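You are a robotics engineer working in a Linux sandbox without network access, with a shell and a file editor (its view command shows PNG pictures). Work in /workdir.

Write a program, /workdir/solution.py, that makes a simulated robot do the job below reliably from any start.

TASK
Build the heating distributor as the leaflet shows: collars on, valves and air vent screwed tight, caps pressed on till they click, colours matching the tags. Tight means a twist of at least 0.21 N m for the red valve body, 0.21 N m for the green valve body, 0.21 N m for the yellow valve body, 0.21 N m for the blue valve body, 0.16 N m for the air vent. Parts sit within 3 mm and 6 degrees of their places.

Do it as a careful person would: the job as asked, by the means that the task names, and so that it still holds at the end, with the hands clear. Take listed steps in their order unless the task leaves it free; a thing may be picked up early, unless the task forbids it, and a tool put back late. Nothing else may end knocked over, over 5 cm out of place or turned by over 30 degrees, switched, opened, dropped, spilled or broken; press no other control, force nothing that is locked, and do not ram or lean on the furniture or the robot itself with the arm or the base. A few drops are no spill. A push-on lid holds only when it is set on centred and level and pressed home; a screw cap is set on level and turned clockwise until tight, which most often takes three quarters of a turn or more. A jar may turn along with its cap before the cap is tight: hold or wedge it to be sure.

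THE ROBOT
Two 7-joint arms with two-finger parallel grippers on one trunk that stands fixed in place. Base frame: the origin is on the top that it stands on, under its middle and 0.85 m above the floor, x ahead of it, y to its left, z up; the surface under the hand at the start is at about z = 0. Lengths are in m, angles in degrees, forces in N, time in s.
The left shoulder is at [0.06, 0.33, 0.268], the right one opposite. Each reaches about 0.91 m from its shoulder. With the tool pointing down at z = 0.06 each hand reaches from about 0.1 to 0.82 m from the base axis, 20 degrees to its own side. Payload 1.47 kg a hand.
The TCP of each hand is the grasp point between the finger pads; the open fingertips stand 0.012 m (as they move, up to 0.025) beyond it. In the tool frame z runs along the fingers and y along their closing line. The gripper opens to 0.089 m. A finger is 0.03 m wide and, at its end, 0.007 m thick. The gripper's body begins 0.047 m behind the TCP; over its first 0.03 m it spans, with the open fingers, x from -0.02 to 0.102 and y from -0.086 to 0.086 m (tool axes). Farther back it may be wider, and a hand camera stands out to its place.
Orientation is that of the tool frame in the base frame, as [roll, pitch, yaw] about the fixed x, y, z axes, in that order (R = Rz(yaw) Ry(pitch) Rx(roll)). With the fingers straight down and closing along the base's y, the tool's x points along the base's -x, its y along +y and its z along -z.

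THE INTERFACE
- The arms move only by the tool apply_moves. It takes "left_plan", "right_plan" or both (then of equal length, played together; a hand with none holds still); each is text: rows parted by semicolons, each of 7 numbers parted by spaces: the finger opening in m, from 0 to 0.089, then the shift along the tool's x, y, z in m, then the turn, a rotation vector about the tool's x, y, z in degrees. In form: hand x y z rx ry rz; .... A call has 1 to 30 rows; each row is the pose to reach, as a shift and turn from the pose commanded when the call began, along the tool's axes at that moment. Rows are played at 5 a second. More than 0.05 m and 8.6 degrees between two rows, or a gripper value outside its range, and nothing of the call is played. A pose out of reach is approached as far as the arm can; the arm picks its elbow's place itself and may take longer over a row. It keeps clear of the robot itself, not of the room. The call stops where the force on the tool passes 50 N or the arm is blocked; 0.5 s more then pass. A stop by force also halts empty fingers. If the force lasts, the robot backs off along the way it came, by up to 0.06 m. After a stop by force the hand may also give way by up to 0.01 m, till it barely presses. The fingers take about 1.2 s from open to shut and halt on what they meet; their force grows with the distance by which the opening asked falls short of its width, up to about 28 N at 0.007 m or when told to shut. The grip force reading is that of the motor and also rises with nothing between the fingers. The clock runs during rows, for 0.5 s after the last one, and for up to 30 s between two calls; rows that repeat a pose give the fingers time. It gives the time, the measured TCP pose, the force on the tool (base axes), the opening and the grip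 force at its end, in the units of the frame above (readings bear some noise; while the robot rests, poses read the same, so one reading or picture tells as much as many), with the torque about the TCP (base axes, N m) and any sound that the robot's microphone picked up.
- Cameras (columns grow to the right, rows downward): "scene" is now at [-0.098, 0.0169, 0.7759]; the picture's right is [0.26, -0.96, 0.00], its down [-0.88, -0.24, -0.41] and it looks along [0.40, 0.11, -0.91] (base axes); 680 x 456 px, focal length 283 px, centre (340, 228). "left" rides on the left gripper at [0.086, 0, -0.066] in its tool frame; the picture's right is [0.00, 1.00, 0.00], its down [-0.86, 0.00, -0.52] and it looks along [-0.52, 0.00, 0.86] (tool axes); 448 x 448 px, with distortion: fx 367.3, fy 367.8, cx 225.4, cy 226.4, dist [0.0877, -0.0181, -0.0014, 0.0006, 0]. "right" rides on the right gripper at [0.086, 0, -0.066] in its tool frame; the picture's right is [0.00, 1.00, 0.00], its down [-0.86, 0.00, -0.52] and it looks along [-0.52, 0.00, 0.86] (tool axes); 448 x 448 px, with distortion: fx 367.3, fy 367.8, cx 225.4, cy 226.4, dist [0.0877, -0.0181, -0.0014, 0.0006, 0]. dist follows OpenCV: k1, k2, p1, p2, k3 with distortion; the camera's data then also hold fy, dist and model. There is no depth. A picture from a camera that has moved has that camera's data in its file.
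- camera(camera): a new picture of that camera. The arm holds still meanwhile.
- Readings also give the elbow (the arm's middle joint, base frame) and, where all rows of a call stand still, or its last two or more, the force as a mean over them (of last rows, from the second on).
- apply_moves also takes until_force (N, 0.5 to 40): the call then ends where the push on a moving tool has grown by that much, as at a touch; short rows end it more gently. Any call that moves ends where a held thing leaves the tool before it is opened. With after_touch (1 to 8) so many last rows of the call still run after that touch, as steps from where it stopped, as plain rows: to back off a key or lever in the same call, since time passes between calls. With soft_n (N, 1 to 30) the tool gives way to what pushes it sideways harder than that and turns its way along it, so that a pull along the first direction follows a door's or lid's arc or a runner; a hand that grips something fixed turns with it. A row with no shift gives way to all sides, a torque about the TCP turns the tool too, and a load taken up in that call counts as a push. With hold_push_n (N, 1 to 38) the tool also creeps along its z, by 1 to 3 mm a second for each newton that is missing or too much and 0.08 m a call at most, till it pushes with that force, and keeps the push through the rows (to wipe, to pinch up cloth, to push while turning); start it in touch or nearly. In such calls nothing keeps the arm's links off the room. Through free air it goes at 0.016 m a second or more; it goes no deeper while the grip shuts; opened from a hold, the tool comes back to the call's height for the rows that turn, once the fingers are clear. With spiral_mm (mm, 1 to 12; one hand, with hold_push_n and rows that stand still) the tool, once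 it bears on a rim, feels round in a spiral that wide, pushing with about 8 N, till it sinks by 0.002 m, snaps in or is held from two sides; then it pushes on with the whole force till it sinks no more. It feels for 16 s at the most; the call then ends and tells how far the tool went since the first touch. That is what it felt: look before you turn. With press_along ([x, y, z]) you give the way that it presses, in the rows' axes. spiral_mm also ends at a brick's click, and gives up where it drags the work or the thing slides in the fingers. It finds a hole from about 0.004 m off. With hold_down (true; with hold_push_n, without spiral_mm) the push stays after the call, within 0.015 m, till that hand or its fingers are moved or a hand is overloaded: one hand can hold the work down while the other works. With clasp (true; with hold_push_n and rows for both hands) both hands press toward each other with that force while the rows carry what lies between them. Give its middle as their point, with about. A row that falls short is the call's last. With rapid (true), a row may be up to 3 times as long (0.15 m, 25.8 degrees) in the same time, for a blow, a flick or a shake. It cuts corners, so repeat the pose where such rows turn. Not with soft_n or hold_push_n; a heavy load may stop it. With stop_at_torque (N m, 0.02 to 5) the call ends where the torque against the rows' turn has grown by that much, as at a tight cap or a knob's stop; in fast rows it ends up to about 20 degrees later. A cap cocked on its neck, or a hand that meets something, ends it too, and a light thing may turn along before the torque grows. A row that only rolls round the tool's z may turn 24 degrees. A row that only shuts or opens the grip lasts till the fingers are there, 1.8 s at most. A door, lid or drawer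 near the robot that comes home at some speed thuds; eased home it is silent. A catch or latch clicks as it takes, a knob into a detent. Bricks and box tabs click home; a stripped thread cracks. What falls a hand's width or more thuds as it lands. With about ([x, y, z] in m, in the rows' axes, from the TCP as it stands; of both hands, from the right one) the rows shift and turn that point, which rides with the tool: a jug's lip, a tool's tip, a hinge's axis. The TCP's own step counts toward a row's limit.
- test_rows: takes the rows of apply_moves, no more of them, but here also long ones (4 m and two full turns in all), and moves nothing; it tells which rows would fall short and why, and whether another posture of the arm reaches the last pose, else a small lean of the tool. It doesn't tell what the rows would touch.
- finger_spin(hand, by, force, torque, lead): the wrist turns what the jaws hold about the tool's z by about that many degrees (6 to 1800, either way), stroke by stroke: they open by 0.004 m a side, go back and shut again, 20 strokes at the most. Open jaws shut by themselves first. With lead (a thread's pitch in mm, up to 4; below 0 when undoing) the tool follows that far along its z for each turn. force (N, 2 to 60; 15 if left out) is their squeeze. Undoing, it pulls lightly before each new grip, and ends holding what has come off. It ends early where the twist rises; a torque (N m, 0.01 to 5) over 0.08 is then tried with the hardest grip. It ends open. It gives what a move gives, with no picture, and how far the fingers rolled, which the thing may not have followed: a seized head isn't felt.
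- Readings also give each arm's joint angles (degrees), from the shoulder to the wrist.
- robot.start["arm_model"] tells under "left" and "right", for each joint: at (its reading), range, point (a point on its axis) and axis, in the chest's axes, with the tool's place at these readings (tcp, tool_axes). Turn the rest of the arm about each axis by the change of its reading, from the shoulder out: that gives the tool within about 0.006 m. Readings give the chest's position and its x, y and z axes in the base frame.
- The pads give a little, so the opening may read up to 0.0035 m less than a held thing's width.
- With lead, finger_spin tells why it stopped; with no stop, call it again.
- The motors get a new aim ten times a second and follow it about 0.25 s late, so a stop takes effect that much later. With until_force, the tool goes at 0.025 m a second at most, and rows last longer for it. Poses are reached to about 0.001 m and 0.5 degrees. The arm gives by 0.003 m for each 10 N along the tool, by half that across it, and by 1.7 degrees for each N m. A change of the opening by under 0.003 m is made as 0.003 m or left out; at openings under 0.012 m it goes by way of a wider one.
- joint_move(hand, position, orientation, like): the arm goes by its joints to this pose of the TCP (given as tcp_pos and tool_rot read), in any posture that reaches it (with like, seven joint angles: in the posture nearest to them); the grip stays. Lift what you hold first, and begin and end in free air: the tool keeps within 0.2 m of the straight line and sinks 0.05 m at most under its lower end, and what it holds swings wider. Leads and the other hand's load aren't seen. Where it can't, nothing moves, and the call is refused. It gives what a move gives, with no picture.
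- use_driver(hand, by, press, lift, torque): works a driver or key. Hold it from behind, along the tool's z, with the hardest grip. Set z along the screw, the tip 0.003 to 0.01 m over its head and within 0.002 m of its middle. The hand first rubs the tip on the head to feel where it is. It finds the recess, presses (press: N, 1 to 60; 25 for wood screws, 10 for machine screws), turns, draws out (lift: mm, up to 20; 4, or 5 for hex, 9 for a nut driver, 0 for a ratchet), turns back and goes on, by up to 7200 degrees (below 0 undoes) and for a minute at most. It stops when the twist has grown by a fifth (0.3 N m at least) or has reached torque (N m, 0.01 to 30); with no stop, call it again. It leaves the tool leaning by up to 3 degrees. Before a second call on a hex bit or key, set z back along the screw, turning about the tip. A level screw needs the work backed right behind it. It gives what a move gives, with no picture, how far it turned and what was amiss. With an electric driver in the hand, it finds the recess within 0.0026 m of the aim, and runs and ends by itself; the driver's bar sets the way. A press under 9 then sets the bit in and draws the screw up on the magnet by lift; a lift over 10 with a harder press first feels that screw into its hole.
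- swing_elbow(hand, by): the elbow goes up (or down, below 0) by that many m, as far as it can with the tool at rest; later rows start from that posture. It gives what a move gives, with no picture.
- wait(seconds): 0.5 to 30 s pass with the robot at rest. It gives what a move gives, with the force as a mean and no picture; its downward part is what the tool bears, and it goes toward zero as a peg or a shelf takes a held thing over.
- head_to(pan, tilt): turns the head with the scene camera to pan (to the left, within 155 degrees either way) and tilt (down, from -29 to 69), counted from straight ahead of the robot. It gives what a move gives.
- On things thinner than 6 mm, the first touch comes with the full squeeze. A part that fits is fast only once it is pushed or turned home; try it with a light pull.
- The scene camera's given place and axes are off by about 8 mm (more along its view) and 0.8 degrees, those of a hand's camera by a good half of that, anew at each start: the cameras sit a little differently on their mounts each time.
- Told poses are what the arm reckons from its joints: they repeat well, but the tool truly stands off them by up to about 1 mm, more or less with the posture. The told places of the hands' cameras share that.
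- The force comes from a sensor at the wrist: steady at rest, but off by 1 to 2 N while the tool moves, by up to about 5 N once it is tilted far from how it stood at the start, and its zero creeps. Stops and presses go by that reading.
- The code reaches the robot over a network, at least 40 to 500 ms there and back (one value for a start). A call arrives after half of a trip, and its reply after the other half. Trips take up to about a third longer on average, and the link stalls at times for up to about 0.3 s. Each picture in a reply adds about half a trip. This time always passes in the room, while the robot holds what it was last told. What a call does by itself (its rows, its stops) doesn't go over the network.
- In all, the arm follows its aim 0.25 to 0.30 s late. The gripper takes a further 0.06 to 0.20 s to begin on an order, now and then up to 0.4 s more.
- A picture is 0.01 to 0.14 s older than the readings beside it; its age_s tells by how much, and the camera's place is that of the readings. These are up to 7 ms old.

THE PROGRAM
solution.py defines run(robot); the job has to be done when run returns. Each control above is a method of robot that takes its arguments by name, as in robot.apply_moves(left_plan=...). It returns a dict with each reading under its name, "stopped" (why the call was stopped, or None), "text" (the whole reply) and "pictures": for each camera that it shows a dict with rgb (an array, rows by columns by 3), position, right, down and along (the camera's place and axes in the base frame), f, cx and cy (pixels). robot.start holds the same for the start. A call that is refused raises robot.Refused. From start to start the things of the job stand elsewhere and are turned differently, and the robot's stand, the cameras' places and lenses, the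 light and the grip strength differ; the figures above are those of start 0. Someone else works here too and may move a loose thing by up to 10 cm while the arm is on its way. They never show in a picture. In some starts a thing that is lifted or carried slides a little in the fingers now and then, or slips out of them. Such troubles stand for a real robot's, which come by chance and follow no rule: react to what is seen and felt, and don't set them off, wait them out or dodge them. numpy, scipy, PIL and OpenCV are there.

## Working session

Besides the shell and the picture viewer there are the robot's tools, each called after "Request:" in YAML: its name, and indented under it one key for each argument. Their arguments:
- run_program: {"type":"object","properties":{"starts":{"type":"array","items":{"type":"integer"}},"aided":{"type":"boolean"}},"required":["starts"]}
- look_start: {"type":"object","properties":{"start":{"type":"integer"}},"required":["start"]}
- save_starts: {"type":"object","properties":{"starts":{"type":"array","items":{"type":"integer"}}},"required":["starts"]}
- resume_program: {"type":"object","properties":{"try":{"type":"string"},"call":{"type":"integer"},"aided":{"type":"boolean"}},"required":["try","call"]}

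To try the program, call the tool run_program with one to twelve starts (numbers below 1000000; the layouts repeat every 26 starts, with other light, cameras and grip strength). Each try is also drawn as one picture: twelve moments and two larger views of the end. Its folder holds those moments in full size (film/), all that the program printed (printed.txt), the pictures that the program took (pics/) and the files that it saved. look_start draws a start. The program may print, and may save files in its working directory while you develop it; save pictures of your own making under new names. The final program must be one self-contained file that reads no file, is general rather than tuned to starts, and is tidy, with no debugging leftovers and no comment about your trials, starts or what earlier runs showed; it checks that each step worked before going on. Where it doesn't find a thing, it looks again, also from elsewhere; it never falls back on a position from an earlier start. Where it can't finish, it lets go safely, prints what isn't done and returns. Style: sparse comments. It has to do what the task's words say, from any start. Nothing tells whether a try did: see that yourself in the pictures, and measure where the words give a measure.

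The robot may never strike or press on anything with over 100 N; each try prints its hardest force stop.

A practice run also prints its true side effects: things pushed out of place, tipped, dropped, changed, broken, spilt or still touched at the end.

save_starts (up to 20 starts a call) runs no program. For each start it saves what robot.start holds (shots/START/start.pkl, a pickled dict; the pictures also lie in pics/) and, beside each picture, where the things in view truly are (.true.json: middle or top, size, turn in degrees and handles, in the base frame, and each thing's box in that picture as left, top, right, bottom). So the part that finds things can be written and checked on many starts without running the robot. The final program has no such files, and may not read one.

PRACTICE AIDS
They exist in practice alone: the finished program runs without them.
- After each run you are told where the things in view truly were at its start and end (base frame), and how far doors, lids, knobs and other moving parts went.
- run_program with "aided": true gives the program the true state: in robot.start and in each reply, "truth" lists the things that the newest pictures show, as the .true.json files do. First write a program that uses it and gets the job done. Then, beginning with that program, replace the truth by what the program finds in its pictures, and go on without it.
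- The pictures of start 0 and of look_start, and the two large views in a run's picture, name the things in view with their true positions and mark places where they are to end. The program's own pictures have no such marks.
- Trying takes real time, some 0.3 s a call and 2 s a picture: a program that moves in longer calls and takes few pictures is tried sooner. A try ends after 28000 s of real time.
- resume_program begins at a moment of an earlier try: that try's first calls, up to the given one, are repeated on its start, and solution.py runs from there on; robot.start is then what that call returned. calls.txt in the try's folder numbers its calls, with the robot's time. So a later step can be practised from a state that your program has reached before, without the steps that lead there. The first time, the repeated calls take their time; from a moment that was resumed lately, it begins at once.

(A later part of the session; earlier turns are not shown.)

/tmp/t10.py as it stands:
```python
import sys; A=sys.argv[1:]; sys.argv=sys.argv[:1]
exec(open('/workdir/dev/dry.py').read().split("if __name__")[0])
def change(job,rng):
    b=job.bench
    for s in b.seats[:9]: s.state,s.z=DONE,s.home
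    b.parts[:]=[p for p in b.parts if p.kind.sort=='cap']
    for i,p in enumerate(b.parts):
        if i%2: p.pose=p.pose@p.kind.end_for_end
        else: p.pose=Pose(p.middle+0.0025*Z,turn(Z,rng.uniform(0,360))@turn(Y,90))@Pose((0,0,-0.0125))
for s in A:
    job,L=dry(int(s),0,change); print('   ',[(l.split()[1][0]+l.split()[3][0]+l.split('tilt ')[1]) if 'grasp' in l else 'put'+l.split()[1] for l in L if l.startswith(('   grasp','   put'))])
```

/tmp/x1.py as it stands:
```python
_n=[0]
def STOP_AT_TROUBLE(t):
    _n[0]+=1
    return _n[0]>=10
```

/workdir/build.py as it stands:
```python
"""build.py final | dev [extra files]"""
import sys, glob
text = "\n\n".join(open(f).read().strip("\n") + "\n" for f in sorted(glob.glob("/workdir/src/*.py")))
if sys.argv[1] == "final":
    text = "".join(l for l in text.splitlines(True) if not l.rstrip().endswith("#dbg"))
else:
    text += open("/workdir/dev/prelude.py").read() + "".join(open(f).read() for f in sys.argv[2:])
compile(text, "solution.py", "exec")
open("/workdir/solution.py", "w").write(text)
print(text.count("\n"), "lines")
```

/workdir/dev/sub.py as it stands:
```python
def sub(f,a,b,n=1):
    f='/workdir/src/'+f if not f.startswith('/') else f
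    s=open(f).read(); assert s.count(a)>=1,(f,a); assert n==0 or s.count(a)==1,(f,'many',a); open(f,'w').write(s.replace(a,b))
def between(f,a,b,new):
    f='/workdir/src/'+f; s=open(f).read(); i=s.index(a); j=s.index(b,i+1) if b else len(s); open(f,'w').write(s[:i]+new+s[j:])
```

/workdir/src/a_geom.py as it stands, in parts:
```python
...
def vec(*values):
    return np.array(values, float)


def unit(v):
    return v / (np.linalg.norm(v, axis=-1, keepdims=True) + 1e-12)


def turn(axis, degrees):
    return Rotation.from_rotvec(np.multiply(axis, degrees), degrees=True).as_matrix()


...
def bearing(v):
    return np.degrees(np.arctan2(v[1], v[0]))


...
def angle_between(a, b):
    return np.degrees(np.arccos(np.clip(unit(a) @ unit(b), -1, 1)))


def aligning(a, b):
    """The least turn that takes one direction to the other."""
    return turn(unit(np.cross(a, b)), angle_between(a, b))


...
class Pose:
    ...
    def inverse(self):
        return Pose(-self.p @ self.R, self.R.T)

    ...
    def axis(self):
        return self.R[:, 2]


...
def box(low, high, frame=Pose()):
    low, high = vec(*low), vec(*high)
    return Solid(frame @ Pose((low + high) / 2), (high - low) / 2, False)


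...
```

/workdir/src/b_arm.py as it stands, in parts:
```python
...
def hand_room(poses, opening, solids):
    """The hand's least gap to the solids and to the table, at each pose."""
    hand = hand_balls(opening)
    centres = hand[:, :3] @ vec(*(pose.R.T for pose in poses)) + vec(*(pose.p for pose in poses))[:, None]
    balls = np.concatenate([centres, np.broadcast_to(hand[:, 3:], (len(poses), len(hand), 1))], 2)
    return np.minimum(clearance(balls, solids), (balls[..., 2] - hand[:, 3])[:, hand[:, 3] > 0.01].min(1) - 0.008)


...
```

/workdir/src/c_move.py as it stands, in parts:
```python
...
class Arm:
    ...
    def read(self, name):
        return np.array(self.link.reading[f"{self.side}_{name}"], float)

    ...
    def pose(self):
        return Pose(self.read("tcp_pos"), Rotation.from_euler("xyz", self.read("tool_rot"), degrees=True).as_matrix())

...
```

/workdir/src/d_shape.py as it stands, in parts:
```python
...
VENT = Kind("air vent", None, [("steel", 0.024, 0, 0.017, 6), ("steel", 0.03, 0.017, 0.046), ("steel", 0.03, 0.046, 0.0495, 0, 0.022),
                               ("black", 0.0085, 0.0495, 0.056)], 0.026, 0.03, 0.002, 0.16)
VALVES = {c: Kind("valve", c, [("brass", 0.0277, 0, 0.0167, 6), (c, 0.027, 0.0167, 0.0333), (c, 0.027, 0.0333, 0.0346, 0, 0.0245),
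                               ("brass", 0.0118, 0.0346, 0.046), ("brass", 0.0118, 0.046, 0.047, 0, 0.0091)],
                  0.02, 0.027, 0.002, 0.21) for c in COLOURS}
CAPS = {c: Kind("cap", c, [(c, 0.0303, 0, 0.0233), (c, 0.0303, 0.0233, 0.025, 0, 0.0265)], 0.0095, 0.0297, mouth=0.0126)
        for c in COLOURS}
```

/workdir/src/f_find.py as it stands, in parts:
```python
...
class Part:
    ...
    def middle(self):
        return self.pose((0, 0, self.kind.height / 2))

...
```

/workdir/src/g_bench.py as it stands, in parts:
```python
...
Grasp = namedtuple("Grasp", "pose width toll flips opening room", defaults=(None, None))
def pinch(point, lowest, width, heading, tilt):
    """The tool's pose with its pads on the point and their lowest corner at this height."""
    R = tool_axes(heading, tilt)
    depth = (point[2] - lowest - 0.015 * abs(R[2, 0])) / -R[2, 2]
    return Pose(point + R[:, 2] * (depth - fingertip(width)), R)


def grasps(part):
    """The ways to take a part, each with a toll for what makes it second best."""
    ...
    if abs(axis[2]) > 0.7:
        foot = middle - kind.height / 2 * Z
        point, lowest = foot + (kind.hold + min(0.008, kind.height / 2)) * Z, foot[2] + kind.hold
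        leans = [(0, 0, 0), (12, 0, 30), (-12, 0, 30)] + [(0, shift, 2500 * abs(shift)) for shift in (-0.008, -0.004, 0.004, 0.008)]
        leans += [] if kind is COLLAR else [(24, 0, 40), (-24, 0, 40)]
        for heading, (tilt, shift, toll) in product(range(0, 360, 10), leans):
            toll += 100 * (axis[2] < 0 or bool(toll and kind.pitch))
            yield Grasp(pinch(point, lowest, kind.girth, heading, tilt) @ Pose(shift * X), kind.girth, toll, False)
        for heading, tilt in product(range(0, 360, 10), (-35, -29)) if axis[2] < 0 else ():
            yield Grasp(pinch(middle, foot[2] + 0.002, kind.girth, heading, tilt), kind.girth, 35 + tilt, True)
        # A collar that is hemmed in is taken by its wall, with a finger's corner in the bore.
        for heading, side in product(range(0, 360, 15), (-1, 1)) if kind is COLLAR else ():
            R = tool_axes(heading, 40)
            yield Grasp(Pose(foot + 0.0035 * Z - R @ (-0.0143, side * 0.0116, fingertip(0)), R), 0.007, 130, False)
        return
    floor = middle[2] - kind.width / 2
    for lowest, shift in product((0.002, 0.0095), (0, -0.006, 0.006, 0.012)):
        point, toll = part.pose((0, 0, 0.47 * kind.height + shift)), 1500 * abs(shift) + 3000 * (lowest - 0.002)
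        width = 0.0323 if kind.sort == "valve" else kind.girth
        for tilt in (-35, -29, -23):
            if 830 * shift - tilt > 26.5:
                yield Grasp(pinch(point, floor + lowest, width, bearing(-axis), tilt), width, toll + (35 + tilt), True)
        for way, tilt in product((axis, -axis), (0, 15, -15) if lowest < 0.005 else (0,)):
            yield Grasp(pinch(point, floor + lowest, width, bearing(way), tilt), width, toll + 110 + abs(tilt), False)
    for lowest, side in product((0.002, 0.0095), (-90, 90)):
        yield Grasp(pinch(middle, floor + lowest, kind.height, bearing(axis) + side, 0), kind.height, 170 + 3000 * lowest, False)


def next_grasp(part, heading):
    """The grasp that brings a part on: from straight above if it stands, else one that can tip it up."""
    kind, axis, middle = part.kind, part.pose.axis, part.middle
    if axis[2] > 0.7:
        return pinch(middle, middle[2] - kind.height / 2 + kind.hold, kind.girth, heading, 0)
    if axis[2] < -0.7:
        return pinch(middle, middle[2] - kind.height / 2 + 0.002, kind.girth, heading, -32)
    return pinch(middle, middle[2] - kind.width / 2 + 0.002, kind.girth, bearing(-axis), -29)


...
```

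```bash
cd /workdir && cat dev/dry.py | head -120; cat dev/lib.py | head -40; cat /tmp/xd.py; cat dev/mkresume.py
```

```text
"""kinematic dry run: dry.py layouts... ; no vision, no physics"""
exec(open('/workdir/dev/fake.py').read())
import json,io
STOP_AT_TROUBLE=lambda t: False
def world(s,rng):
    T={}
    for f in glob.glob(f'/workdir/shots/{s}/pics/*.true.json'):
        d=json.load(open(f)); d=d if isinstance(d,list) else d.get('things',d)
        for t in d: T[(t['name'],tuple(t['centre']))]=t
    t=[t for t in T.values() if 'distributor' in t['name']][0]; bar=on_table(*t['centre'][:2],t['yaw']); parts=[]
    def make(k,c,yaw,lying): return Part(k,Pose(c,turn(Z,yaw)@turn(Y,90 if lying else 0))@Pose((0,0,-k.height/2)),0.5)
    for t in T.values():
        k=kind_of(t['name'])
        if k: parts.append(make(k,vec(*t['centre']),t.get('yaw',0)+180*rng.integers(2),bool(k.pitch) and t['centre'][2]<0.022))
    trays=[]
    for grp in (('collar','valve'),('cap','air vent')):
        P=np.array([p.middle for p in parts if p.kind.sort in grp]); best=None
        for yaw in range(80,101,2):
            L=P@turn(Z,yaw); half=(L.max(0)-L.min(0))[:2]/2; slack=(TRAY_HALF-half).min()
            if best is None or slack>best[0]: best=(slack,Pose(turn(Z,yaw)@((L.max(0)+L.min(0))/2)*vec(1,1,0),turn(Z,yaw)))
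        trays.append(best[1])
    for k,n in [(COLLAR,4),(VENT,1)]+[(k,1) for k in (*VALVES.values(),*CAPS.values())]:
        while sum(p.kind is k for p in parts)<n:
            c=trays[k.sort in('cap','air vent')](vec(*(rng.uniform(-1,1,2)*(TRAY_HALF-0.035)),0)); c[2]=0.004+(k.width/2 if k.pitch else k.height/2)
            if all(flat_distance(c,p.middle)>0.05 for p in parts): parts.append(make(k,c,rng.uniform(0,360),bool(k.pitch)))
    return bar,trays,parts
def dry(s,seed=0,change=None):
    rng=np.random.default_rng(seed); r=FakeRobot(s); job=Job(r); b=job.bench; bar,trays,parts=world(s,rng)
    tags=[COLOURS[i] for i in rng.permutation(4)]
    class V:
        def block(self,x): pass
    for a in job.arms: a.look=lambda:V()
    def stock():
        job.sweep(0.27,(-0.5,-0.28,-0.06,0.14,0.36,0.58,0.78)); b.bar,b.trays,b.tags=bar,trays,tags
        for arm in job.nearest(job.nearest(b.bar.p)[0].chain.shoulder*-1):
            if flat_distance(arm.chain.shoulder,b.bar.p)<0.66:
                side=np.sign(arm.chain.shoulder[1]); out=bearing(b.bar.p-arm.chain.shoulder); n=0
                for h,d,dip in ((-75,0.27,75),(-15,0.23,58),(45,0.23,60),(105,0.27,80),(160,0.27,70),(15,0.32,85)):
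                    if n<4: n+=bool(job.peer(arm,b.bar.p+TUBE_Z*Z,d,dip,out+side*h+vec(-15,0,15)))
                arm.mount.measured=n>=3
        b.seats,job.lost,b.parts=leaflet_seats(tags),bar.p,parts
        if change: change(job,rng)
    job.take_stock=stock; job.review=lambda v:list(b.parts); b.follow_bar=lambda v:True; b.inspect=lambda v,seat:DONE
    globals()['measure_held']=lambda a,v:True
    cur={}
    take=Job.take
    def mytake(plan,least):
        g0=Arm.grip
        def grip(o):
            if o==0: r.minw=plan.part.kind.girth; 
            g0(plan.arm,o)
        return take(job,plan,least)

    for a in job.arms:
        def feel(point,slow,force,along=None,a=a):
            a.slide(Pose(point,a.pose.R)); return False
        a.feel=feel
        def grip(o,a=a):
            if o==0:
                f=sys._getframe(1).f_locals; r.minw=f['grasp'].width if 'grasp' in f else f['seat'].kind.girth if 'seat' in f else 0
            Arm.grip(a,o)
            if o: r.minw=0
        a.grip=grip
    def set_on(arm,seat):
        tool=arm.pose; arm.slide(tool+(seat.start-tool(arm.held.pose.p)[2])*Z); seat.state,arm.held=SET_ON,None; return True
    job.set_on=set_on; arcs=[]
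    def screw(arm,seat):
        job.regrip(arm,seat,seat.kind.hold+0.001,seat.kind.girth+0.009,330); a1=arm.arc(b.solids(seat.x),seat.kind.girth+0.009); seat.z=seat.home
        job.regrip(arm,seat,0.006 if seat.kind is not VENT else VENT.hold,0.04,0); a2=arm.arc(b.solids(seat.x),0.04); arcs.append((int(a1[1]-a1[0]),int(a2[1]-a2[0]))); arm.grip(0.04)
    job.screw=screw; job.press=lambda arm,seat:None
    def search(kinds): raise SystemError('search')
    job.search=search
    global LOG; LOG=io.StringIO(); t0=time.process_time(); so=sys.stdout; sys.stdout=io.StringIO()
    try: job.build(); job.leave(); end='ok' if all(x.state==DONE for x in b.seats) else 'UNDONE'
    except (Trouble,SystemError) as e: end='FAIL '+str(e)
    finally: out=sys.stdout.getvalue(); sys.stdout=so
    L=LOG.getvalue().splitlines()
    print(s,end,[a.side for a in job.arms if a.mount.measured],'cpu',round(time.process_time()-t0),'moves',r.n,'puts',sum('  put' in l for l in L),'arcs',arcs,[l[8:-7] for l in L if 'TROUBLE' in l][:4],'FAKE' in out and 'REACH %d'%out.count('FAKE') or '',flush=True)
    return job,L
if __name__=='__main__':
    for s in sys.argv[1:]: dry(int(s))
import pickle,glob,sys,time,os
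PARTS=[f for f in sorted(glob.glob('/workdir/src/*.py'))]
for _f in PARTS: exec(compile(open(_f).read(),_f,'exec'))
def load(run,fixed=False):
    P=pickle.load(open(f'/workdir/runs/{run}/pics.pkl','rb')); M={c:Mount() for c in ('left','right','scene')}; V=[]
    for p in P:
        v=View(p,M[p['cam']]); v.tag,v.cam,v.truth=p['tag'],p['cam'],p.get('truth') or []
        if p['cam']!='scene':
            tool=Pose(*p['tool']) if 'tool' in p else v.told@Pose(CAMERA_AT,np.array([[0,1,0],[-0.8557,0,-0.5174],CAMERA_ALONG]).T).inverse
            v.tool=tool; v.block(moved_balls(tool,finger_balls(p.get('opening',0.089))))
        V.append(v)
    if fixed:
        for c,(p,R,m) in pickle.load(open('/workdir/dev/gt.pkl','rb'))[run]['fix'].items(): M[c].fix,M[c].measured=Pose(p,R),m
    return V,M
def truths(V):
    T={}
    for v in V:
        for t in v.truth: T[(t['name'],tuple(t['centre']))]=t
    return list(T.values())
def true_bar(V):
    t=[t for t in truths(V) if 'distributor' in t['name']][0]; return Pose(vec(*t['centre'])*vec(1,1,0),turn(Z,t['yaw']))
def overlay(view,items,sc=2,base=None):
    im=cv2.resize(view.rgb if base is None else base,None,fx=sc,fy=sc,interpolation=cv2.INTER_CUBIC).copy()
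    for shape,pose in items:
        loc=view.pose.inverse@pose; pts,st=shape.outline(loc.inverse.p)
        if not len(pts): continue
        uv=view.pixels(loc(pts)); ok=view.shows(uv)
        for u in uv[ok]: cv2.circle(im,tuple(np.round(((u+0.5)*sc-0.5)*16).astype(int).tolist()),12,(255,0,255),-1,cv2.LINE_AA,4)
    return im
def sheet(ims,cols,out='/tmp/m.png',sc=1):
    H=max(i.shape[0] for i in ims);W=max(i.shape[1] for i in ims); rows=(len(ims)+cols-1)//cols
    M=np.zeros((rows*H,cols*W,3),np.uint8)
    for k,i in enumerate(ims): M[k//cols*H:k//cols*H+i.shape[0],k%cols*W:k%cols*W+i.shape[1]]=i if i.ndim==3 else i[...,None]
    if sc!=1: M=cv2.resize(M,None,fx=sc,fy=sc,interpolation=cv2.INTER_AREA)
    cv2.imwrite(out,M[...,::-1])
RUNS=['010_start0','010_start13']+[f'011_start{s}' for s in (2,3,5,7,9,11,16,20)]
def kind_of(name):
    if 'collar' in name: return COLLAR
    if 'air vent' in name: return VENT
    if 'valve body' in name: return VALVES[name.split()[0]]
_n=[0]
def STOP_AT_TROUBLE(t):
    _n[0]+=1
    return _n[0]>=DROP['troubles']
DROP=dict(times=2,troubles=16,seed=1,until=None); _cnt={}; _rng=[None]
_travel=Arm.travel
def _travel2(self,ways,solids):
    _rng[0]=_rng[0] or np.random.default_rng(DROP['seed'])
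    if self.held and ways and sys._getframe(1).f_code.co_name=='mount':
        key=sum(s.state==DONE for s in JOB[0].bench.seats)
        if DROP['until'] and key>=DROP['until']: raise Impasse('test over')
        if _cnt.get(key,0)<DROP['times']:
            route=self.route(ways[0].posture,solids,40)
            if route:
                _cnt[key]=_cnt.get(key,0)+1
                q=self.q+_rng[0].uniform(0.15,0.95)*(route[0]-self.q); self.swing(self.chain.pose(q),q)
                d=_rng[0].normal(size=2)*0.008; p=self.pose(self.held.middle); w=self.width
                self.play([(0,*d,0,0,0,0),(w+0.004,*(2*d),0,0,0,0),(w+0.004,*(3*d),0,0,0,0),(w+0.004,*(4*d),0,0,0,0),(w+0.004,*(5*d),0,0,0,0)]); self.grip(0)
                print('DROP',self.held.kind.name,p.round(3),'call',CALLS[0],file=LOG)
                raise Trouble('dropped')
    return _travel(self,ways,solids)
Arm.travel=_travel2
"""mkresume.py RUN CALL [extra files]: dev build that carries on from that call with the state logged there"""
import sys,pickle,base64,subprocess,glob,os
run,call=sys.argv[1],int(sys.argv[2]); M=[]
with open(f'/workdir/runs/{run}/meta.pkl','rb') as f:
    while True:
        try: M.append(pickle.load(f))
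        except Exception: break
before=[m for m in M if m['call']<=call]; after=[m for m in M if m['call']>call]
m=dict(before[-1]); m['seats']=after[0]['seats'] if after else m['seats']; m.pop('truth')
m['mounts']={x['cam']:(x['fix'],x['measured']) for x in M if x['call']<=max(call,60)}
m['model']=pickle.load(open(f"/workdir/shots/{int(run.split('start')[1])%26}/start.pkl",'rb'))['arm_model']
open('/tmp/xr.py','w').write(f'''
import base64
_M=pickle.loads(base64.b64decode({base64.b64encode(pickle.dumps(m))!r}))
_li=Link.__init__
def _li2(self,robot):
    robot.start.setdefault("arm_model",_M["model"]); _li(self,robot)
Link.__init__=_li2
def _stock(job):
    m,b=_M,job.bench; K={{k.name:k for k in (COLLAR,VENT,*VALVES.values(),*CAPS.values())}}
    for a in job.arms:
        fix,a.mount.measured=m["mounts"][a.side]; a.mount.fix=Pose(*fix); a.opening=a.width
    b.bar=Pose(*m["bar"]); b.trays=[Pose(*t) for t in m["trays"]]; b.tags=[n.split()[0] for n,*_ in m["seats"][4:8]]; b.seats=leaflet_seats(b.tags)
    for s,(n,x,z,st) in zip(b.seats,m["seats"]): s.z,s.state=z,st
    b.parts=[Part(K[n],Pose(*p),me) for n,p,me in m["parts"]]; job.lost=b.bar.p; job.busy={{a for a in job.arms if a.side==m["cam"]}}
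Job.take_stock=_stock
''')
subprocess.run(['python3','/workdir/build.py','dev','/tmp/xr.py',*sys.argv[3:]])
```

```bash
cd /workdir && cat > /tmp/t11.py <<'E'
exec(open('/workdir/dev/lib.py').read())
far=[box((5,5,5),(6,6,6))]
for kind in (CAPS['red'],VALVES['red'],VENT):
    part=Part(kind,Pose((0.3,0,kind.width/2),turn(Y,90))@Pose((0,0,-kind.height/2)))
    out=[]
    for g in grasps(part):
        if g.flips:
            held=g.pose.inverse@part.pose
            row=[]
            for lean in (0,6,12):
                up=Pose(R=turn(g.pose.R[:,1],90)@g.pose.R); ax=(up@held).axis; up=Pose(R=aligning(ax,Z)@up.R)
                up=Pose(R=turn(up.R[:,1],-lean)@up.R)
                up=up+(kind.height/2*Z-up(held((0,0,kind.height/2))))
                row.append(round(1e3*hand_room([up],g.width+0.014,far)[0],1))
            out.append((round(angle_between(g.pose.axis,-Z)),round(g.toll),round(1e3*hand_room([g.pose],g.width+0.01,far)[0],1),row, round(angle_between(up.axis,-Z))))
    print(kind.name); [print('  ',o) for o in out]
kind=CAPS['red']; part=Part(kind,Pose((0.3,0,0))@kind.end_for_end)
for g in [g for g in grasps(part) if g.flips][:2]:
    held=g.pose.inverse@part.pose
    up=Pose(R=turn(g.pose.R[:,1],90)@g.pose.R); ax=(up@held).axis; up=Pose(R=aligning(ax,unit(ax*vec(1,1,0)))@up.R); up=up+(kind.width/2*Z-up(held((0,0,kind.height/2))))
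    print(round(angle_between(g.pose.axis,-Z)),1e3*hand_room([g.pose],g.width+0.01,far),1e3*hand_room([up],g.width+0.014,far))
E
python3 /tmp/t11.py
```

```text
red cap
   (35, 0, np.float64(11.2), [np.float64(9.0), np.float64(18.0), np.float64(21.2)], 43)
   (29, 6, np.float64(23.3), [np.float64(-3.8), np.float64(8.4), np.float64(17.3)], 49)
   (35, 9, np.float64(11.2), [np.float64(3.0), np.float64(12.0), np.float64(15.3)], 43)
   (35, 9, np.float64(11.2), [np.float64(15.0), np.float64(24.0), np.float64(27.0)], 43)
   (29, 15, np.float64(23.3), [np.float64(2.2), np.float64(14.3), np.float64(23.1)], 49)
   (23, 21, np.float64(29.9), [np.float64(-10.5), np.float64(1.6), np.float64(13.6)], 55)
   (35, 18, np.float64(11.2), [np.float64(21.0), np.float64(29.9), np.float64(32.9)], 43)
   (29, 24, np.float64(23.3), [np.float64(8.2), np.float64(20.3), np.float64(29.0)], 49)
   (23, 30, np.float64(29.9), [np.float64(-4.5), np.float64(7.5), np.float64(19.4)], 55)
   (35, 22, np.float64(18.7), [np.float64(14.3), np.float64(24.0), np.float64(27.8)], 43)
   (29, 28, np.float64(30.8), [np.float64(0.3), np.float64(13.3), np.float64(22.9)], 49)
   (35, 32, np.float64(18.7), [np.float64(8.3), np.float64(18.1), np.float64(22.0)], 43)
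   (35, 32, np.float64(18.7), [np.float64(20.3), np.float64(30.0), np.float64(33.7)], 43)
   (29, 38, np.float64(30.8), [np.float64(6.3), np.float64(19.2), np.float64(28.7)], 49)
   (23, 44, np.float64(37.4), [np.float64(-7.3), np.float64(5.5), np.float64(18.2)], 55)
   (35, 40, np.float64(18.7), [np.float64(26.3), np.float64(36.0), np.float64(39.6)], 43)
   (29, 46, np.float64(30.8), [np.float64(12.3), np.float64(25.2), np.float64(34.6)], 49)
   (23, 52, np.float64(37.4), [np.float64(-1.3), np.float64(11.5), np.float64(24.1)], 55)
red valve
   (35, 0, np.float64(11.1), [np.float64(20.2), np.float64(29.5), np.float64(32.8)], 43)
   (29, 6, np.float64(23.1), [np.float64(7.2), np.float64(19.5), np.float64(28.7)], 49)
   (35, 9, np.float64(11.1), [np.float64(14.2), np.float64(23.5), np.float64(26.9)], 43)
   (35, 9, np.float64(11.1), [np.float64(26.2), np.float64(35.4), np.float64(38.6)], 43)
   (29, 15, np.float64(23.1), [np.float64(13.2), np.float64(25.4), np.float64(34.5)], 49)
   (23, 21, np.float64(29.9), [np.float64(0.3), np.float64(12.5), np.float64(24.6)], 55)
   (35, 18, np.float64(11.1), [np.float64(32.2), np.float64(41.4), np.float64(44.5)], 43)
   (29, 24, np.float64(23.1), [np.float64(19.2), np.float64(31.4), np.float64(40.4)], 49)
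   (23, 30, np.float64(29.9), [np.float64(6.3), np.float64(18.5), np.float64(30.5)], 55)
   (35, 22, np.float64(18.6), [np.float64(25.4), np.float64(35.5), np.float64(39.4)], 43)
   (29, 28, np.float64(30.6), [np.float64(11.3), np.float64(24.4), np.float64(34.3)], 49)
   (35, 32, np.float64(18.6), [np.float64(19.4), np.float64(29.5), np.float64(33.6)], 43)
   (35, 32, np.float64(18.6), [np.float64(31.4), np.float64(41.4), np.float64(45.3)], 43)
   (29, 38, np.float64(30.6), [np.float64(17.3), np.float64(30.3), np.float64(40.2)], 49)
   (23, 44, np.float64(37.4), [np.float64(3.5), np.float64(16.5), np.float64(29.3)], 55)
   (35, 40, np.float64(18.6), [np.float64(37.4), np.float64(47.4), np.float64(50.0)], 43)
   (29, 46, np.float64(30.6), [np.float64(23.3), np.float64(36.3), np.float64(46.0)], 49)
   (23, 52, np.float64(37.4), [np.float64(9.5), np.float64(22.4), np.float64(35.2)], 55)
air vent
   (35, 0, np.float64(11.2), [np.float64(23.7), np.float64(32.7), np.float64(35.9)], 43)
   (29, 6, np.float64(23.3), [np.float64(10.8), np.float64(23.0), np.float64(32.0)], 49)
   (35, 9, np.float64(11.2), [np.float64(17.7), np.float64(26.8), np.float64(30.0)], 43)
   (35, 9, np.float64(11.2), [np.float64(29.7), np.float64(38.7), np.float64(41.8)], 43)
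   (29, 15, np.float64(23.3), [np.float64(16.8), np.float64(29.0), np.float64(37.8)], 49)
   (23, 21, np.float64(29.9), [np.float64(4.1), np.float64(16.2), np.float64(28.2)], 55)
   (35, 18, np.float64(11.2), [np.float64(35.7), np.float64(44.7), np.float64(47.6)], 43)
   (29, 24, np.float64(23.3), [np.float64(22.8), np.float64(35.0), np.float64(43.7)], 49)
   (23, 30, np.float64(29.9), [np.float64(10.1), np.float64(22.2), np.float64(34.1)], 55)
   (35, 22, np.float64(18.7), [np.float64(29.0), np.float64(38.7), np.float64(42.6)], 43)
   (29, 28, np.float64(30.8), [np.float64(15.0), np.float64(28.0), np.float64(37.6)], 49)
   (35, 32, np.float64(18.7), [np.float64(23.0), np.float64(32.8), np.float64(36.7)], 43)
   (35, 32, np.float64(18.7), [np.float64(35.0), np.float64(44.7), np.float64(48.5)], 43)
   (29, 38, np.float64(30.8), [np.float64(21.0), np.float64(33.9), np.float64(43.5)], 49)
   (23, 44, np.float64(37.4), [np.float64(7.3), np.float64(20.2), np.float64(32.9)], 55)
   (35, 40, np.float64(18.7), [np.float64(41.0), np.float64(50.0), np.float64(50.0)], 43)
   (29, 46, np.float64(30.8), [np.float64(27.0), np.float64(39.9), np.float64(49.3)], 49)
   (23, 52, np.float64(37.4), [np.float64(13.3), np.float64(26.1), np.float64(38.8)], 55)
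35 [11.23029756] [14.28596553]
29 [23.29043335] [1.05384269]
```

```bash
cd /workdir && cat > /tmp/e.py <<'E'
exec(open('/workdir/dev/sub.py').read())
sub('g_bench.py','''        for heading, tilt in product(range(0, 360, 10), (-35, -29)) if axis[2] < 0 else ():
            yield Grasp(pinch(middle, foot[2] + 0.002, kind.girth, heading, tilt), kind.girth, 35 + tilt, True)
''','''        for heading in range(0, 360, 10) if axis[2] < 0 else ():
            yield Grasp(pinch(middle, foot[2] + 0.002, kind.girth, heading, -35), kind.girth, 0, True)
''')
sub('g_bench.py','''        point, toll = part.pose((0, 0, 0.47 * kind.height + shift)), 1500 * abs(shift) + 3000 * (lowest - 0.002)
        width = 0.0323 if kind.sort == "valve" else kind.girth
        for tilt in (-35, -29, -23):
            if 830 * shift - tilt > 26.5:
''','''        along = 0.47 * kind.height + shift
        point, toll = part.pose(along * Z), 1500 * abs(shift) + 3000 * (lowest - 0.002)
        width = 0.0323 if kind.sort == "valve" else kind.girth
        # Once the part is tipped up, the hand has to stay off the table.
        for tilt in (-35, -29, -23):
            if 470 * along - tilt > 39:
''')
sub('g_bench.py','''    if axis[2] < -0.7:
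        return pinch(middle, middle[2] - kind.height / 2 + 0.002, kind.girth, heading, -32)
    return pinch(middle, middle[2] - kind.width / 2 + 0.002, kind.girth, bearing(-axis), -29)
''','''    if axis[2] < -0.7:
        return pinch(middle, middle[2] - kind.height / 2 + 0.002, kind.girth, heading, -35)
    return pinch(middle, middle[2] - kind.width / 2 + 0.002, kind.girth, bearing(-axis), -29 if kind.pitch else -35)
''')
E
python3 /tmp/e.py; export OMP_NUM_THREADS=1 OPENBLAS_NUM_THREADS=1; (python3 /tmp/t10.py 0 2 17 5 > /tmp/o1 2>&1 &  python3 /tmp/t10.py 9 13 20 25 > /tmp/o2 2>&1; wait); cat /tmp/o1 /tmp/o2
```

```text
0 ok ['left', 'right'] cpu 17 moves 173 puts 7 arcs [] [] 
    ['lg35 True', 'put90', 'rb35 True', 'put90', 'lg35 True', 'put90', 'lg0 False', 'ry29 True', 'put90', 'ry0 False', 'rb35 True', 'put90', 'rb0 False', 'rr0 False', 'put0', 'rr35 True', 'put90', 'rr0 False']
2 ok ['left', 'right'] cpu 28 moves 238 puts 8 arcs [] [] REACH 2
    ['rr15 False', 'put0', 'rg35 True', 'put90', 'rb35 True', 'put90', 'lb35 True', 'put90', 'lb0 False', 'rr35 True', 'put90', 'lr0 False', 'rg35 True', 'put90', 'lg0 False', 'ry15 False', 'put0', 'ry35 True', 'put90', 'ly0 False']
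17 ok ['left', 'right'] cpu 17 moves 192 puts 7 arcs [] [] REACH 1
    ['rg35 True', 'put90', 'rb35 True', 'put90', 'ly35 True', 'put90', 'ly0 False', 'rb35 True', 'put90', 'rb0 False', 'rg35 True', 'put90', 'rg0 False', 'rr0 False', 'put0', 'rr35 True', 'put90', 'rr0 False']
5 ok ['left', 'right'] cpu 18 moves 203 puts 8 arcs [] [] 
    ['rr15 False', 'put0', 'rg35 True', 'put90', 'rr35 True', 'put90', 'lr0 False', 'rg35 True', 'put90', 'rg0 False', 'rb35 True', 'put90', 'rb35 True', 'put90', 'rb0 False', 'ry15 False', 'put0', 'ry35 True', 'put90', 'ry0 False']
9 FAIL search ['left', 'right'] cpu 18 moves 172 puts 7 arcs [] ["the fingers can't get at the green cap"] 
    ['rr15 False', 'put0', 'rg35 True', 'put90', 'rb35 True', 'put90', 'rb35 True', 'put90', 'lb0 False', 'lr35 True', 'put90', 'lr0 False', 'ry0 False', 'put0', 'ly35 True', 'put90', 'ly0 False']
13 ok ['left'] cpu 17 moves 186 puts 8 arcs [] [] 
    ['lg35 True', 'put90', 'lb35 True', 'put90', 'lg35 True', 'put90', 'lb35 True', 'put90', 'lg0 False', 'lb0 False', 'lr0 False', 'put0', 'lr35 True', 'put90', 'lr0 False', 'ly0 False', 'put0', 'ly35 True', 'put90', 'ly0 False']
20 ok ['left', 'right'] cpu 23 moves 209 puts 8 arcs [] [] 
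    ['rg35 True', 'put90', 'rb35 True', 'put90', 'rg35 True', 'put90', 'rb35 True', 'put90', 'lg0 False', 'rb0 False', 'rr0 False', 'put0', 'rr35 True', 'put90', 'rr0 False', 'ry15 False', 'put0', 'ry35 True', 'put90', 'ry0 False']
25 ok ['left', 'right'] cpu 18 moves 195 puts 8 arcs [] [] REACH 2
    ['rb35 True', 'put90', 'rg35 True', 'put90', 'rb35 True', 'put90', 'rb0 False', 'rg35 True', 'put90', 'rg0 False', 'rr0 False', 'put0', 'rr35 True', 'put90', 'rr0 False', 'ry0 False', 'put0', 'ry35 True', 'put90', 'ry0 False']
```

```bash
cd /workdir && export OMP_NUM_THREADS=1 OPENBLAS_NUM_THREADS=1; (python3 dev/dry.py 0 1 2 3 4 5 6 7 8 9 10 11 12 > /tmp/o1 2>&1 &  python3 dev/dry.py 13 14 15 16 17 18 19 20 21 22 23 24 25 > /tmp/o2 2>&1; wait); cat /tmp/o1 /tmp/o2 | cut -c1-200
```

```text
0 ok ['left', 'right'] cpu 30 moves 303 puts 6 arcs [(310, 310), (320, 320), (310, 310), (320, 320), (200, 200)] [] 
1 ok ['left', 'right'] cpu 25 moves 288 puts 5 arcs [(320, 320), (310, 310), (310, 310), (320, 320), (320, 310)] [] 
2 ok ['left', 'right'] cpu 43 moves 356 puts 9 arcs [(320, 310), (320, 320), (320, 320), (320, 320), (320, 320)] [] 
3 ok ['left', 'right'] cpu 29 moves 304 puts 6 arcs [(310, 320), (320, 320), (320, 320), (320, 320), (150, 150)] [] 
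4 ok ['left', 'right'] cpu 30 moves 305 puts 7 arcs [(310, 310), (320, 310), (320, 320), (320, 320), (310, 310)] [] 
5 ok ['left', 'right'] cpu 25 moves 281 puts 4 arcs [(320, 320), (310, 310), (320, 310), (320, 310), (320, 320)] [] REACH 1
6 ok ['left', 'right'] cpu 33 moves 330 puts 8 arcs [(320, 310), (320, 320), (320, 320), (320, 320), (320, 320)] [] 
7 ok ['left', 'right'] cpu 30 moves 311 puts 6 arcs [(310, 310), (320, 310), (320, 320), (320, 320), (310, 310)] [] REACH 1
8 ok ['left', 'right'] cpu 26 moves 286 puts 5 arcs [(320, 320), (320, 320), (310, 310), (320, 320), (320, 320)] [] 
9 ok ['left', 'right'] cpu 25 moves 282 puts 5 arcs [(310, 310), (320, 320), (320, 320), (310, 320), (320, 320)] [] 
10 ok ['left', 'right'] cpu 29 moves 310 puts 6 arcs [(310, 310), (320, 320), (320, 320), (320, 320), (320, 320)] [] REACH 2
11 ok ['left', 'right'] cpu 29 moves 295 puts 5 arcs [(320, 320), (310, 310), (320, 310), (320, 320), (310, 310)] [] 
12 ok ['left', 'right'] cpu 43 moves 404 puts 13 arcs [(320, 320), (320, 320), (320, 320), (320, 320), (150, 150)] [] 
13 ok ['left'] cpu 24 moves 274 puts 4 arcs [(320, 320), (320, 310), (310, 310), (320, 320), (320, 320)] [] 
14 ok ['left', 'right'] cpu 29 moves 298 puts 5 arcs [(310, 310), (320, 320), (320, 320), (320, 320), (320, 320)] [] REACH 1
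15 ok ['left', 'right'] cpu 29 moves 300 puts 5 arcs [(320, 320), (310, 310), (310, 310), (320, 310), (160, 160)] [] 
16 ok ['left', 'right'] cpu 30 moves 307 puts 6 arcs [(310, 310), (320, 310), (310, 310), (320, 320), (310, 310)] [] 
17 ok ['left', 'right'] cpu 30 moves 325 puts 8 arcs [(310, 310), (310, 310), (320, 320), (310, 310), (320, 320)] [] 
18 ok ['left', 'right'] cpu 31 moves 299 puts 5 arcs [(320, 320), (310, 310), (320, 320), (310, 310), (170, 170)] [] 
19 ok ['left', 'right'] cpu 37 moves 365 puts 9 arcs [(310, 310), (310, 310), (310, 320), (320, 320), (200, 200)] [] 
20 ok ['left', 'right'] cpu 38 moves 367 puts 8 arcs [(320, 320), (320, 320), (310, 310), (320, 320), (210, 210)] [] 
21 ok ['left', 'right'] cpu 28 moves 317 puts 7 arcs [(320, 320), (320, 320), (320, 310), (310, 310), (320, 320)] [] 
22 ok ['left', 'right'] cpu 30 moves 332 puts 8 arcs [(310, 310), (320, 320), (320, 320), (320, 320), (310, 310)] [] REACH 2
23 ok ['left', 'right'] cpu 31 moves 324 puts 8 arcs [(320, 320), (230, 230), (310, 310), (320, 320), (100, 100)] [] 
24 ok ['left', 'right'] cpu 34 moves 342 puts 8 arcs [(320, 320), (310, 310), (320, 320), (320, 320), (320, 320)] [] REACH 2
25 ok ['left', 'right'] cpu 30 moves 334 puts 8 arcs [(310, 310), (310, 310), (310, 320), (320, 320), (320, 320)] [] 
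```

```bash
cd /workdir && python3 build.py dev /tmp/x1.py && cat dev/prelude.py && cat dev/sum.py
```

```text
1988 lines

# ---- development logging
import pickle, time, sys, traceback
np.set_printoptions(legacy='1.25', suppress=True)
LOG = open('log.txt', 'w', buffering=1); RAW = open('raw.txt', 'w', buffering=1); CALLS = [0]; META = open('meta.pkl', 'wb'); JOB = [None]
STOP_AT_TROUBLE = lambda t: False
_call = Link.call
def _logged(self, name, **a):
    CALLS[0] += 1
    side = a.get('hand') or a.get('camera') or ('left' if 'left_plan' in a else 'right')
    show = {k: (np.round(v, 3).tolist() if isinstance(v, list) else (f"{v.count(';') + 1} rows, last {v.split(';')[-1]}" if k.endswith('plan') else v)) for k, v in a.items() if k != 'like'}
    try:
        r = _call(self, name, **a)
    except Trouble as e:
        print(CALLS[0], name, show, 'REFUSED', e, file=RAW); raise
    g = self.reading
    extra = [l[:160] for l in r['text'].splitlines() if not l.startswith(('left_', 'right_', 'chest', 'head', 'clock', 'stops so far')) and 'joints allow' not in l] if name != 'camera' else ''
    print(CALLS[0], name, show, '->', 't', g['clock'], *(g[f'{side}_{k}'] for k in ('tcp_pos', 'tool_rot', 'contact_force', 'ft_torque', 'opening', 'joint angles')), extra, file=RAW)
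    if 'leant' in r['text']: print('   LEANT', [l for l in r['text'].splitlines() if 'leant' in l], 'call', CALLS[0], file=LOG)
    heard = [l for l in r['text'].splitlines() if l.startswith('heard')]
    if heard: print('   HEARD', heard, 'call', CALLS[0], file=LOG)
    if name == 'camera' and JOB[0]:
        job = JOB[0]; arm = [x for x in job.arms if x.side == side][0]; pic = {k: v for k, v in r['pictures'][side].items() if k != 'rgb'}
        P = lambda p: None if p is None else (p.p, p.R)
        pickle.dump(dict(call=CALLS[0], cam=side, pic=pic, tool=P(arm.pose), opening=arm.width, fix=P(arm.mount.fix), measured=arm.mount.measured, truth=r.get('truth'),
                         bar=P(job.bench.bar), trays=[P(t) for t in job.bench.trays], held=arm.held and (arm.held.kind.name, P(arm.held.pose)), who=sys._getframe(2).f_code.co_name,
                         seats=[(s.kind.name, s.x, s.z, s.state) for s in job.bench.seats], parts=[(p.kind.name, P(p.pose), p.merit) for p in job.bench.parts],
                         q={x.side: x.read('joint angles') for x in job.arms}), META); META.flush()
    return r
Link.call = _logged
_init = Job.__init__
def _init2(self, robot):
    _init(self, robot); JOB[0] = self
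Job.__init__ = _init2
"""short summary of runs: sum.py NNN"""
import sys,glob,re
for d in sorted(glob.glob(f'/workdir/runs/{sys.argv[1]}_*')):
    L=open(d+'/log.txt').read().splitlines()
    t=[l for l in L if l.startswith('t ')]
    print('==',d.split('/')[-1], t[-1] if t else '', '|', open(d+'/printed.txt').read().strip().splitlines()[-1:])
    for l in L:
        if 'TROUBLE' in l or 'LEANT' in l or ('HEARD' in l and 'snap' not in l) or l.startswith(('survey','tags')): print('  ',l[:150])
    ins={}
    for l in L:
        if 'inspect' in l:
            w=l.split(); s=w[-7]; ins.setdefault(s,[]).append(float(w[-3] if s=='collar' else w[-5]))
    print('   inspect min',{k:min(v) for k,v in ins.items()},'slips',sum('SLIP' in l for l in L),'set_on',sum('set_on' in l for l in L),'puts',sum('   put' in l for l in L),
          'twists',[re.findall(r'([-\d.]+)\]',l)[0] for l in L if 'twists' in l], 'held min', min([max(map(float,re.findall(r'\(([\d.]+), \[',l))) for l in L if '   held' in l],default=0))
```

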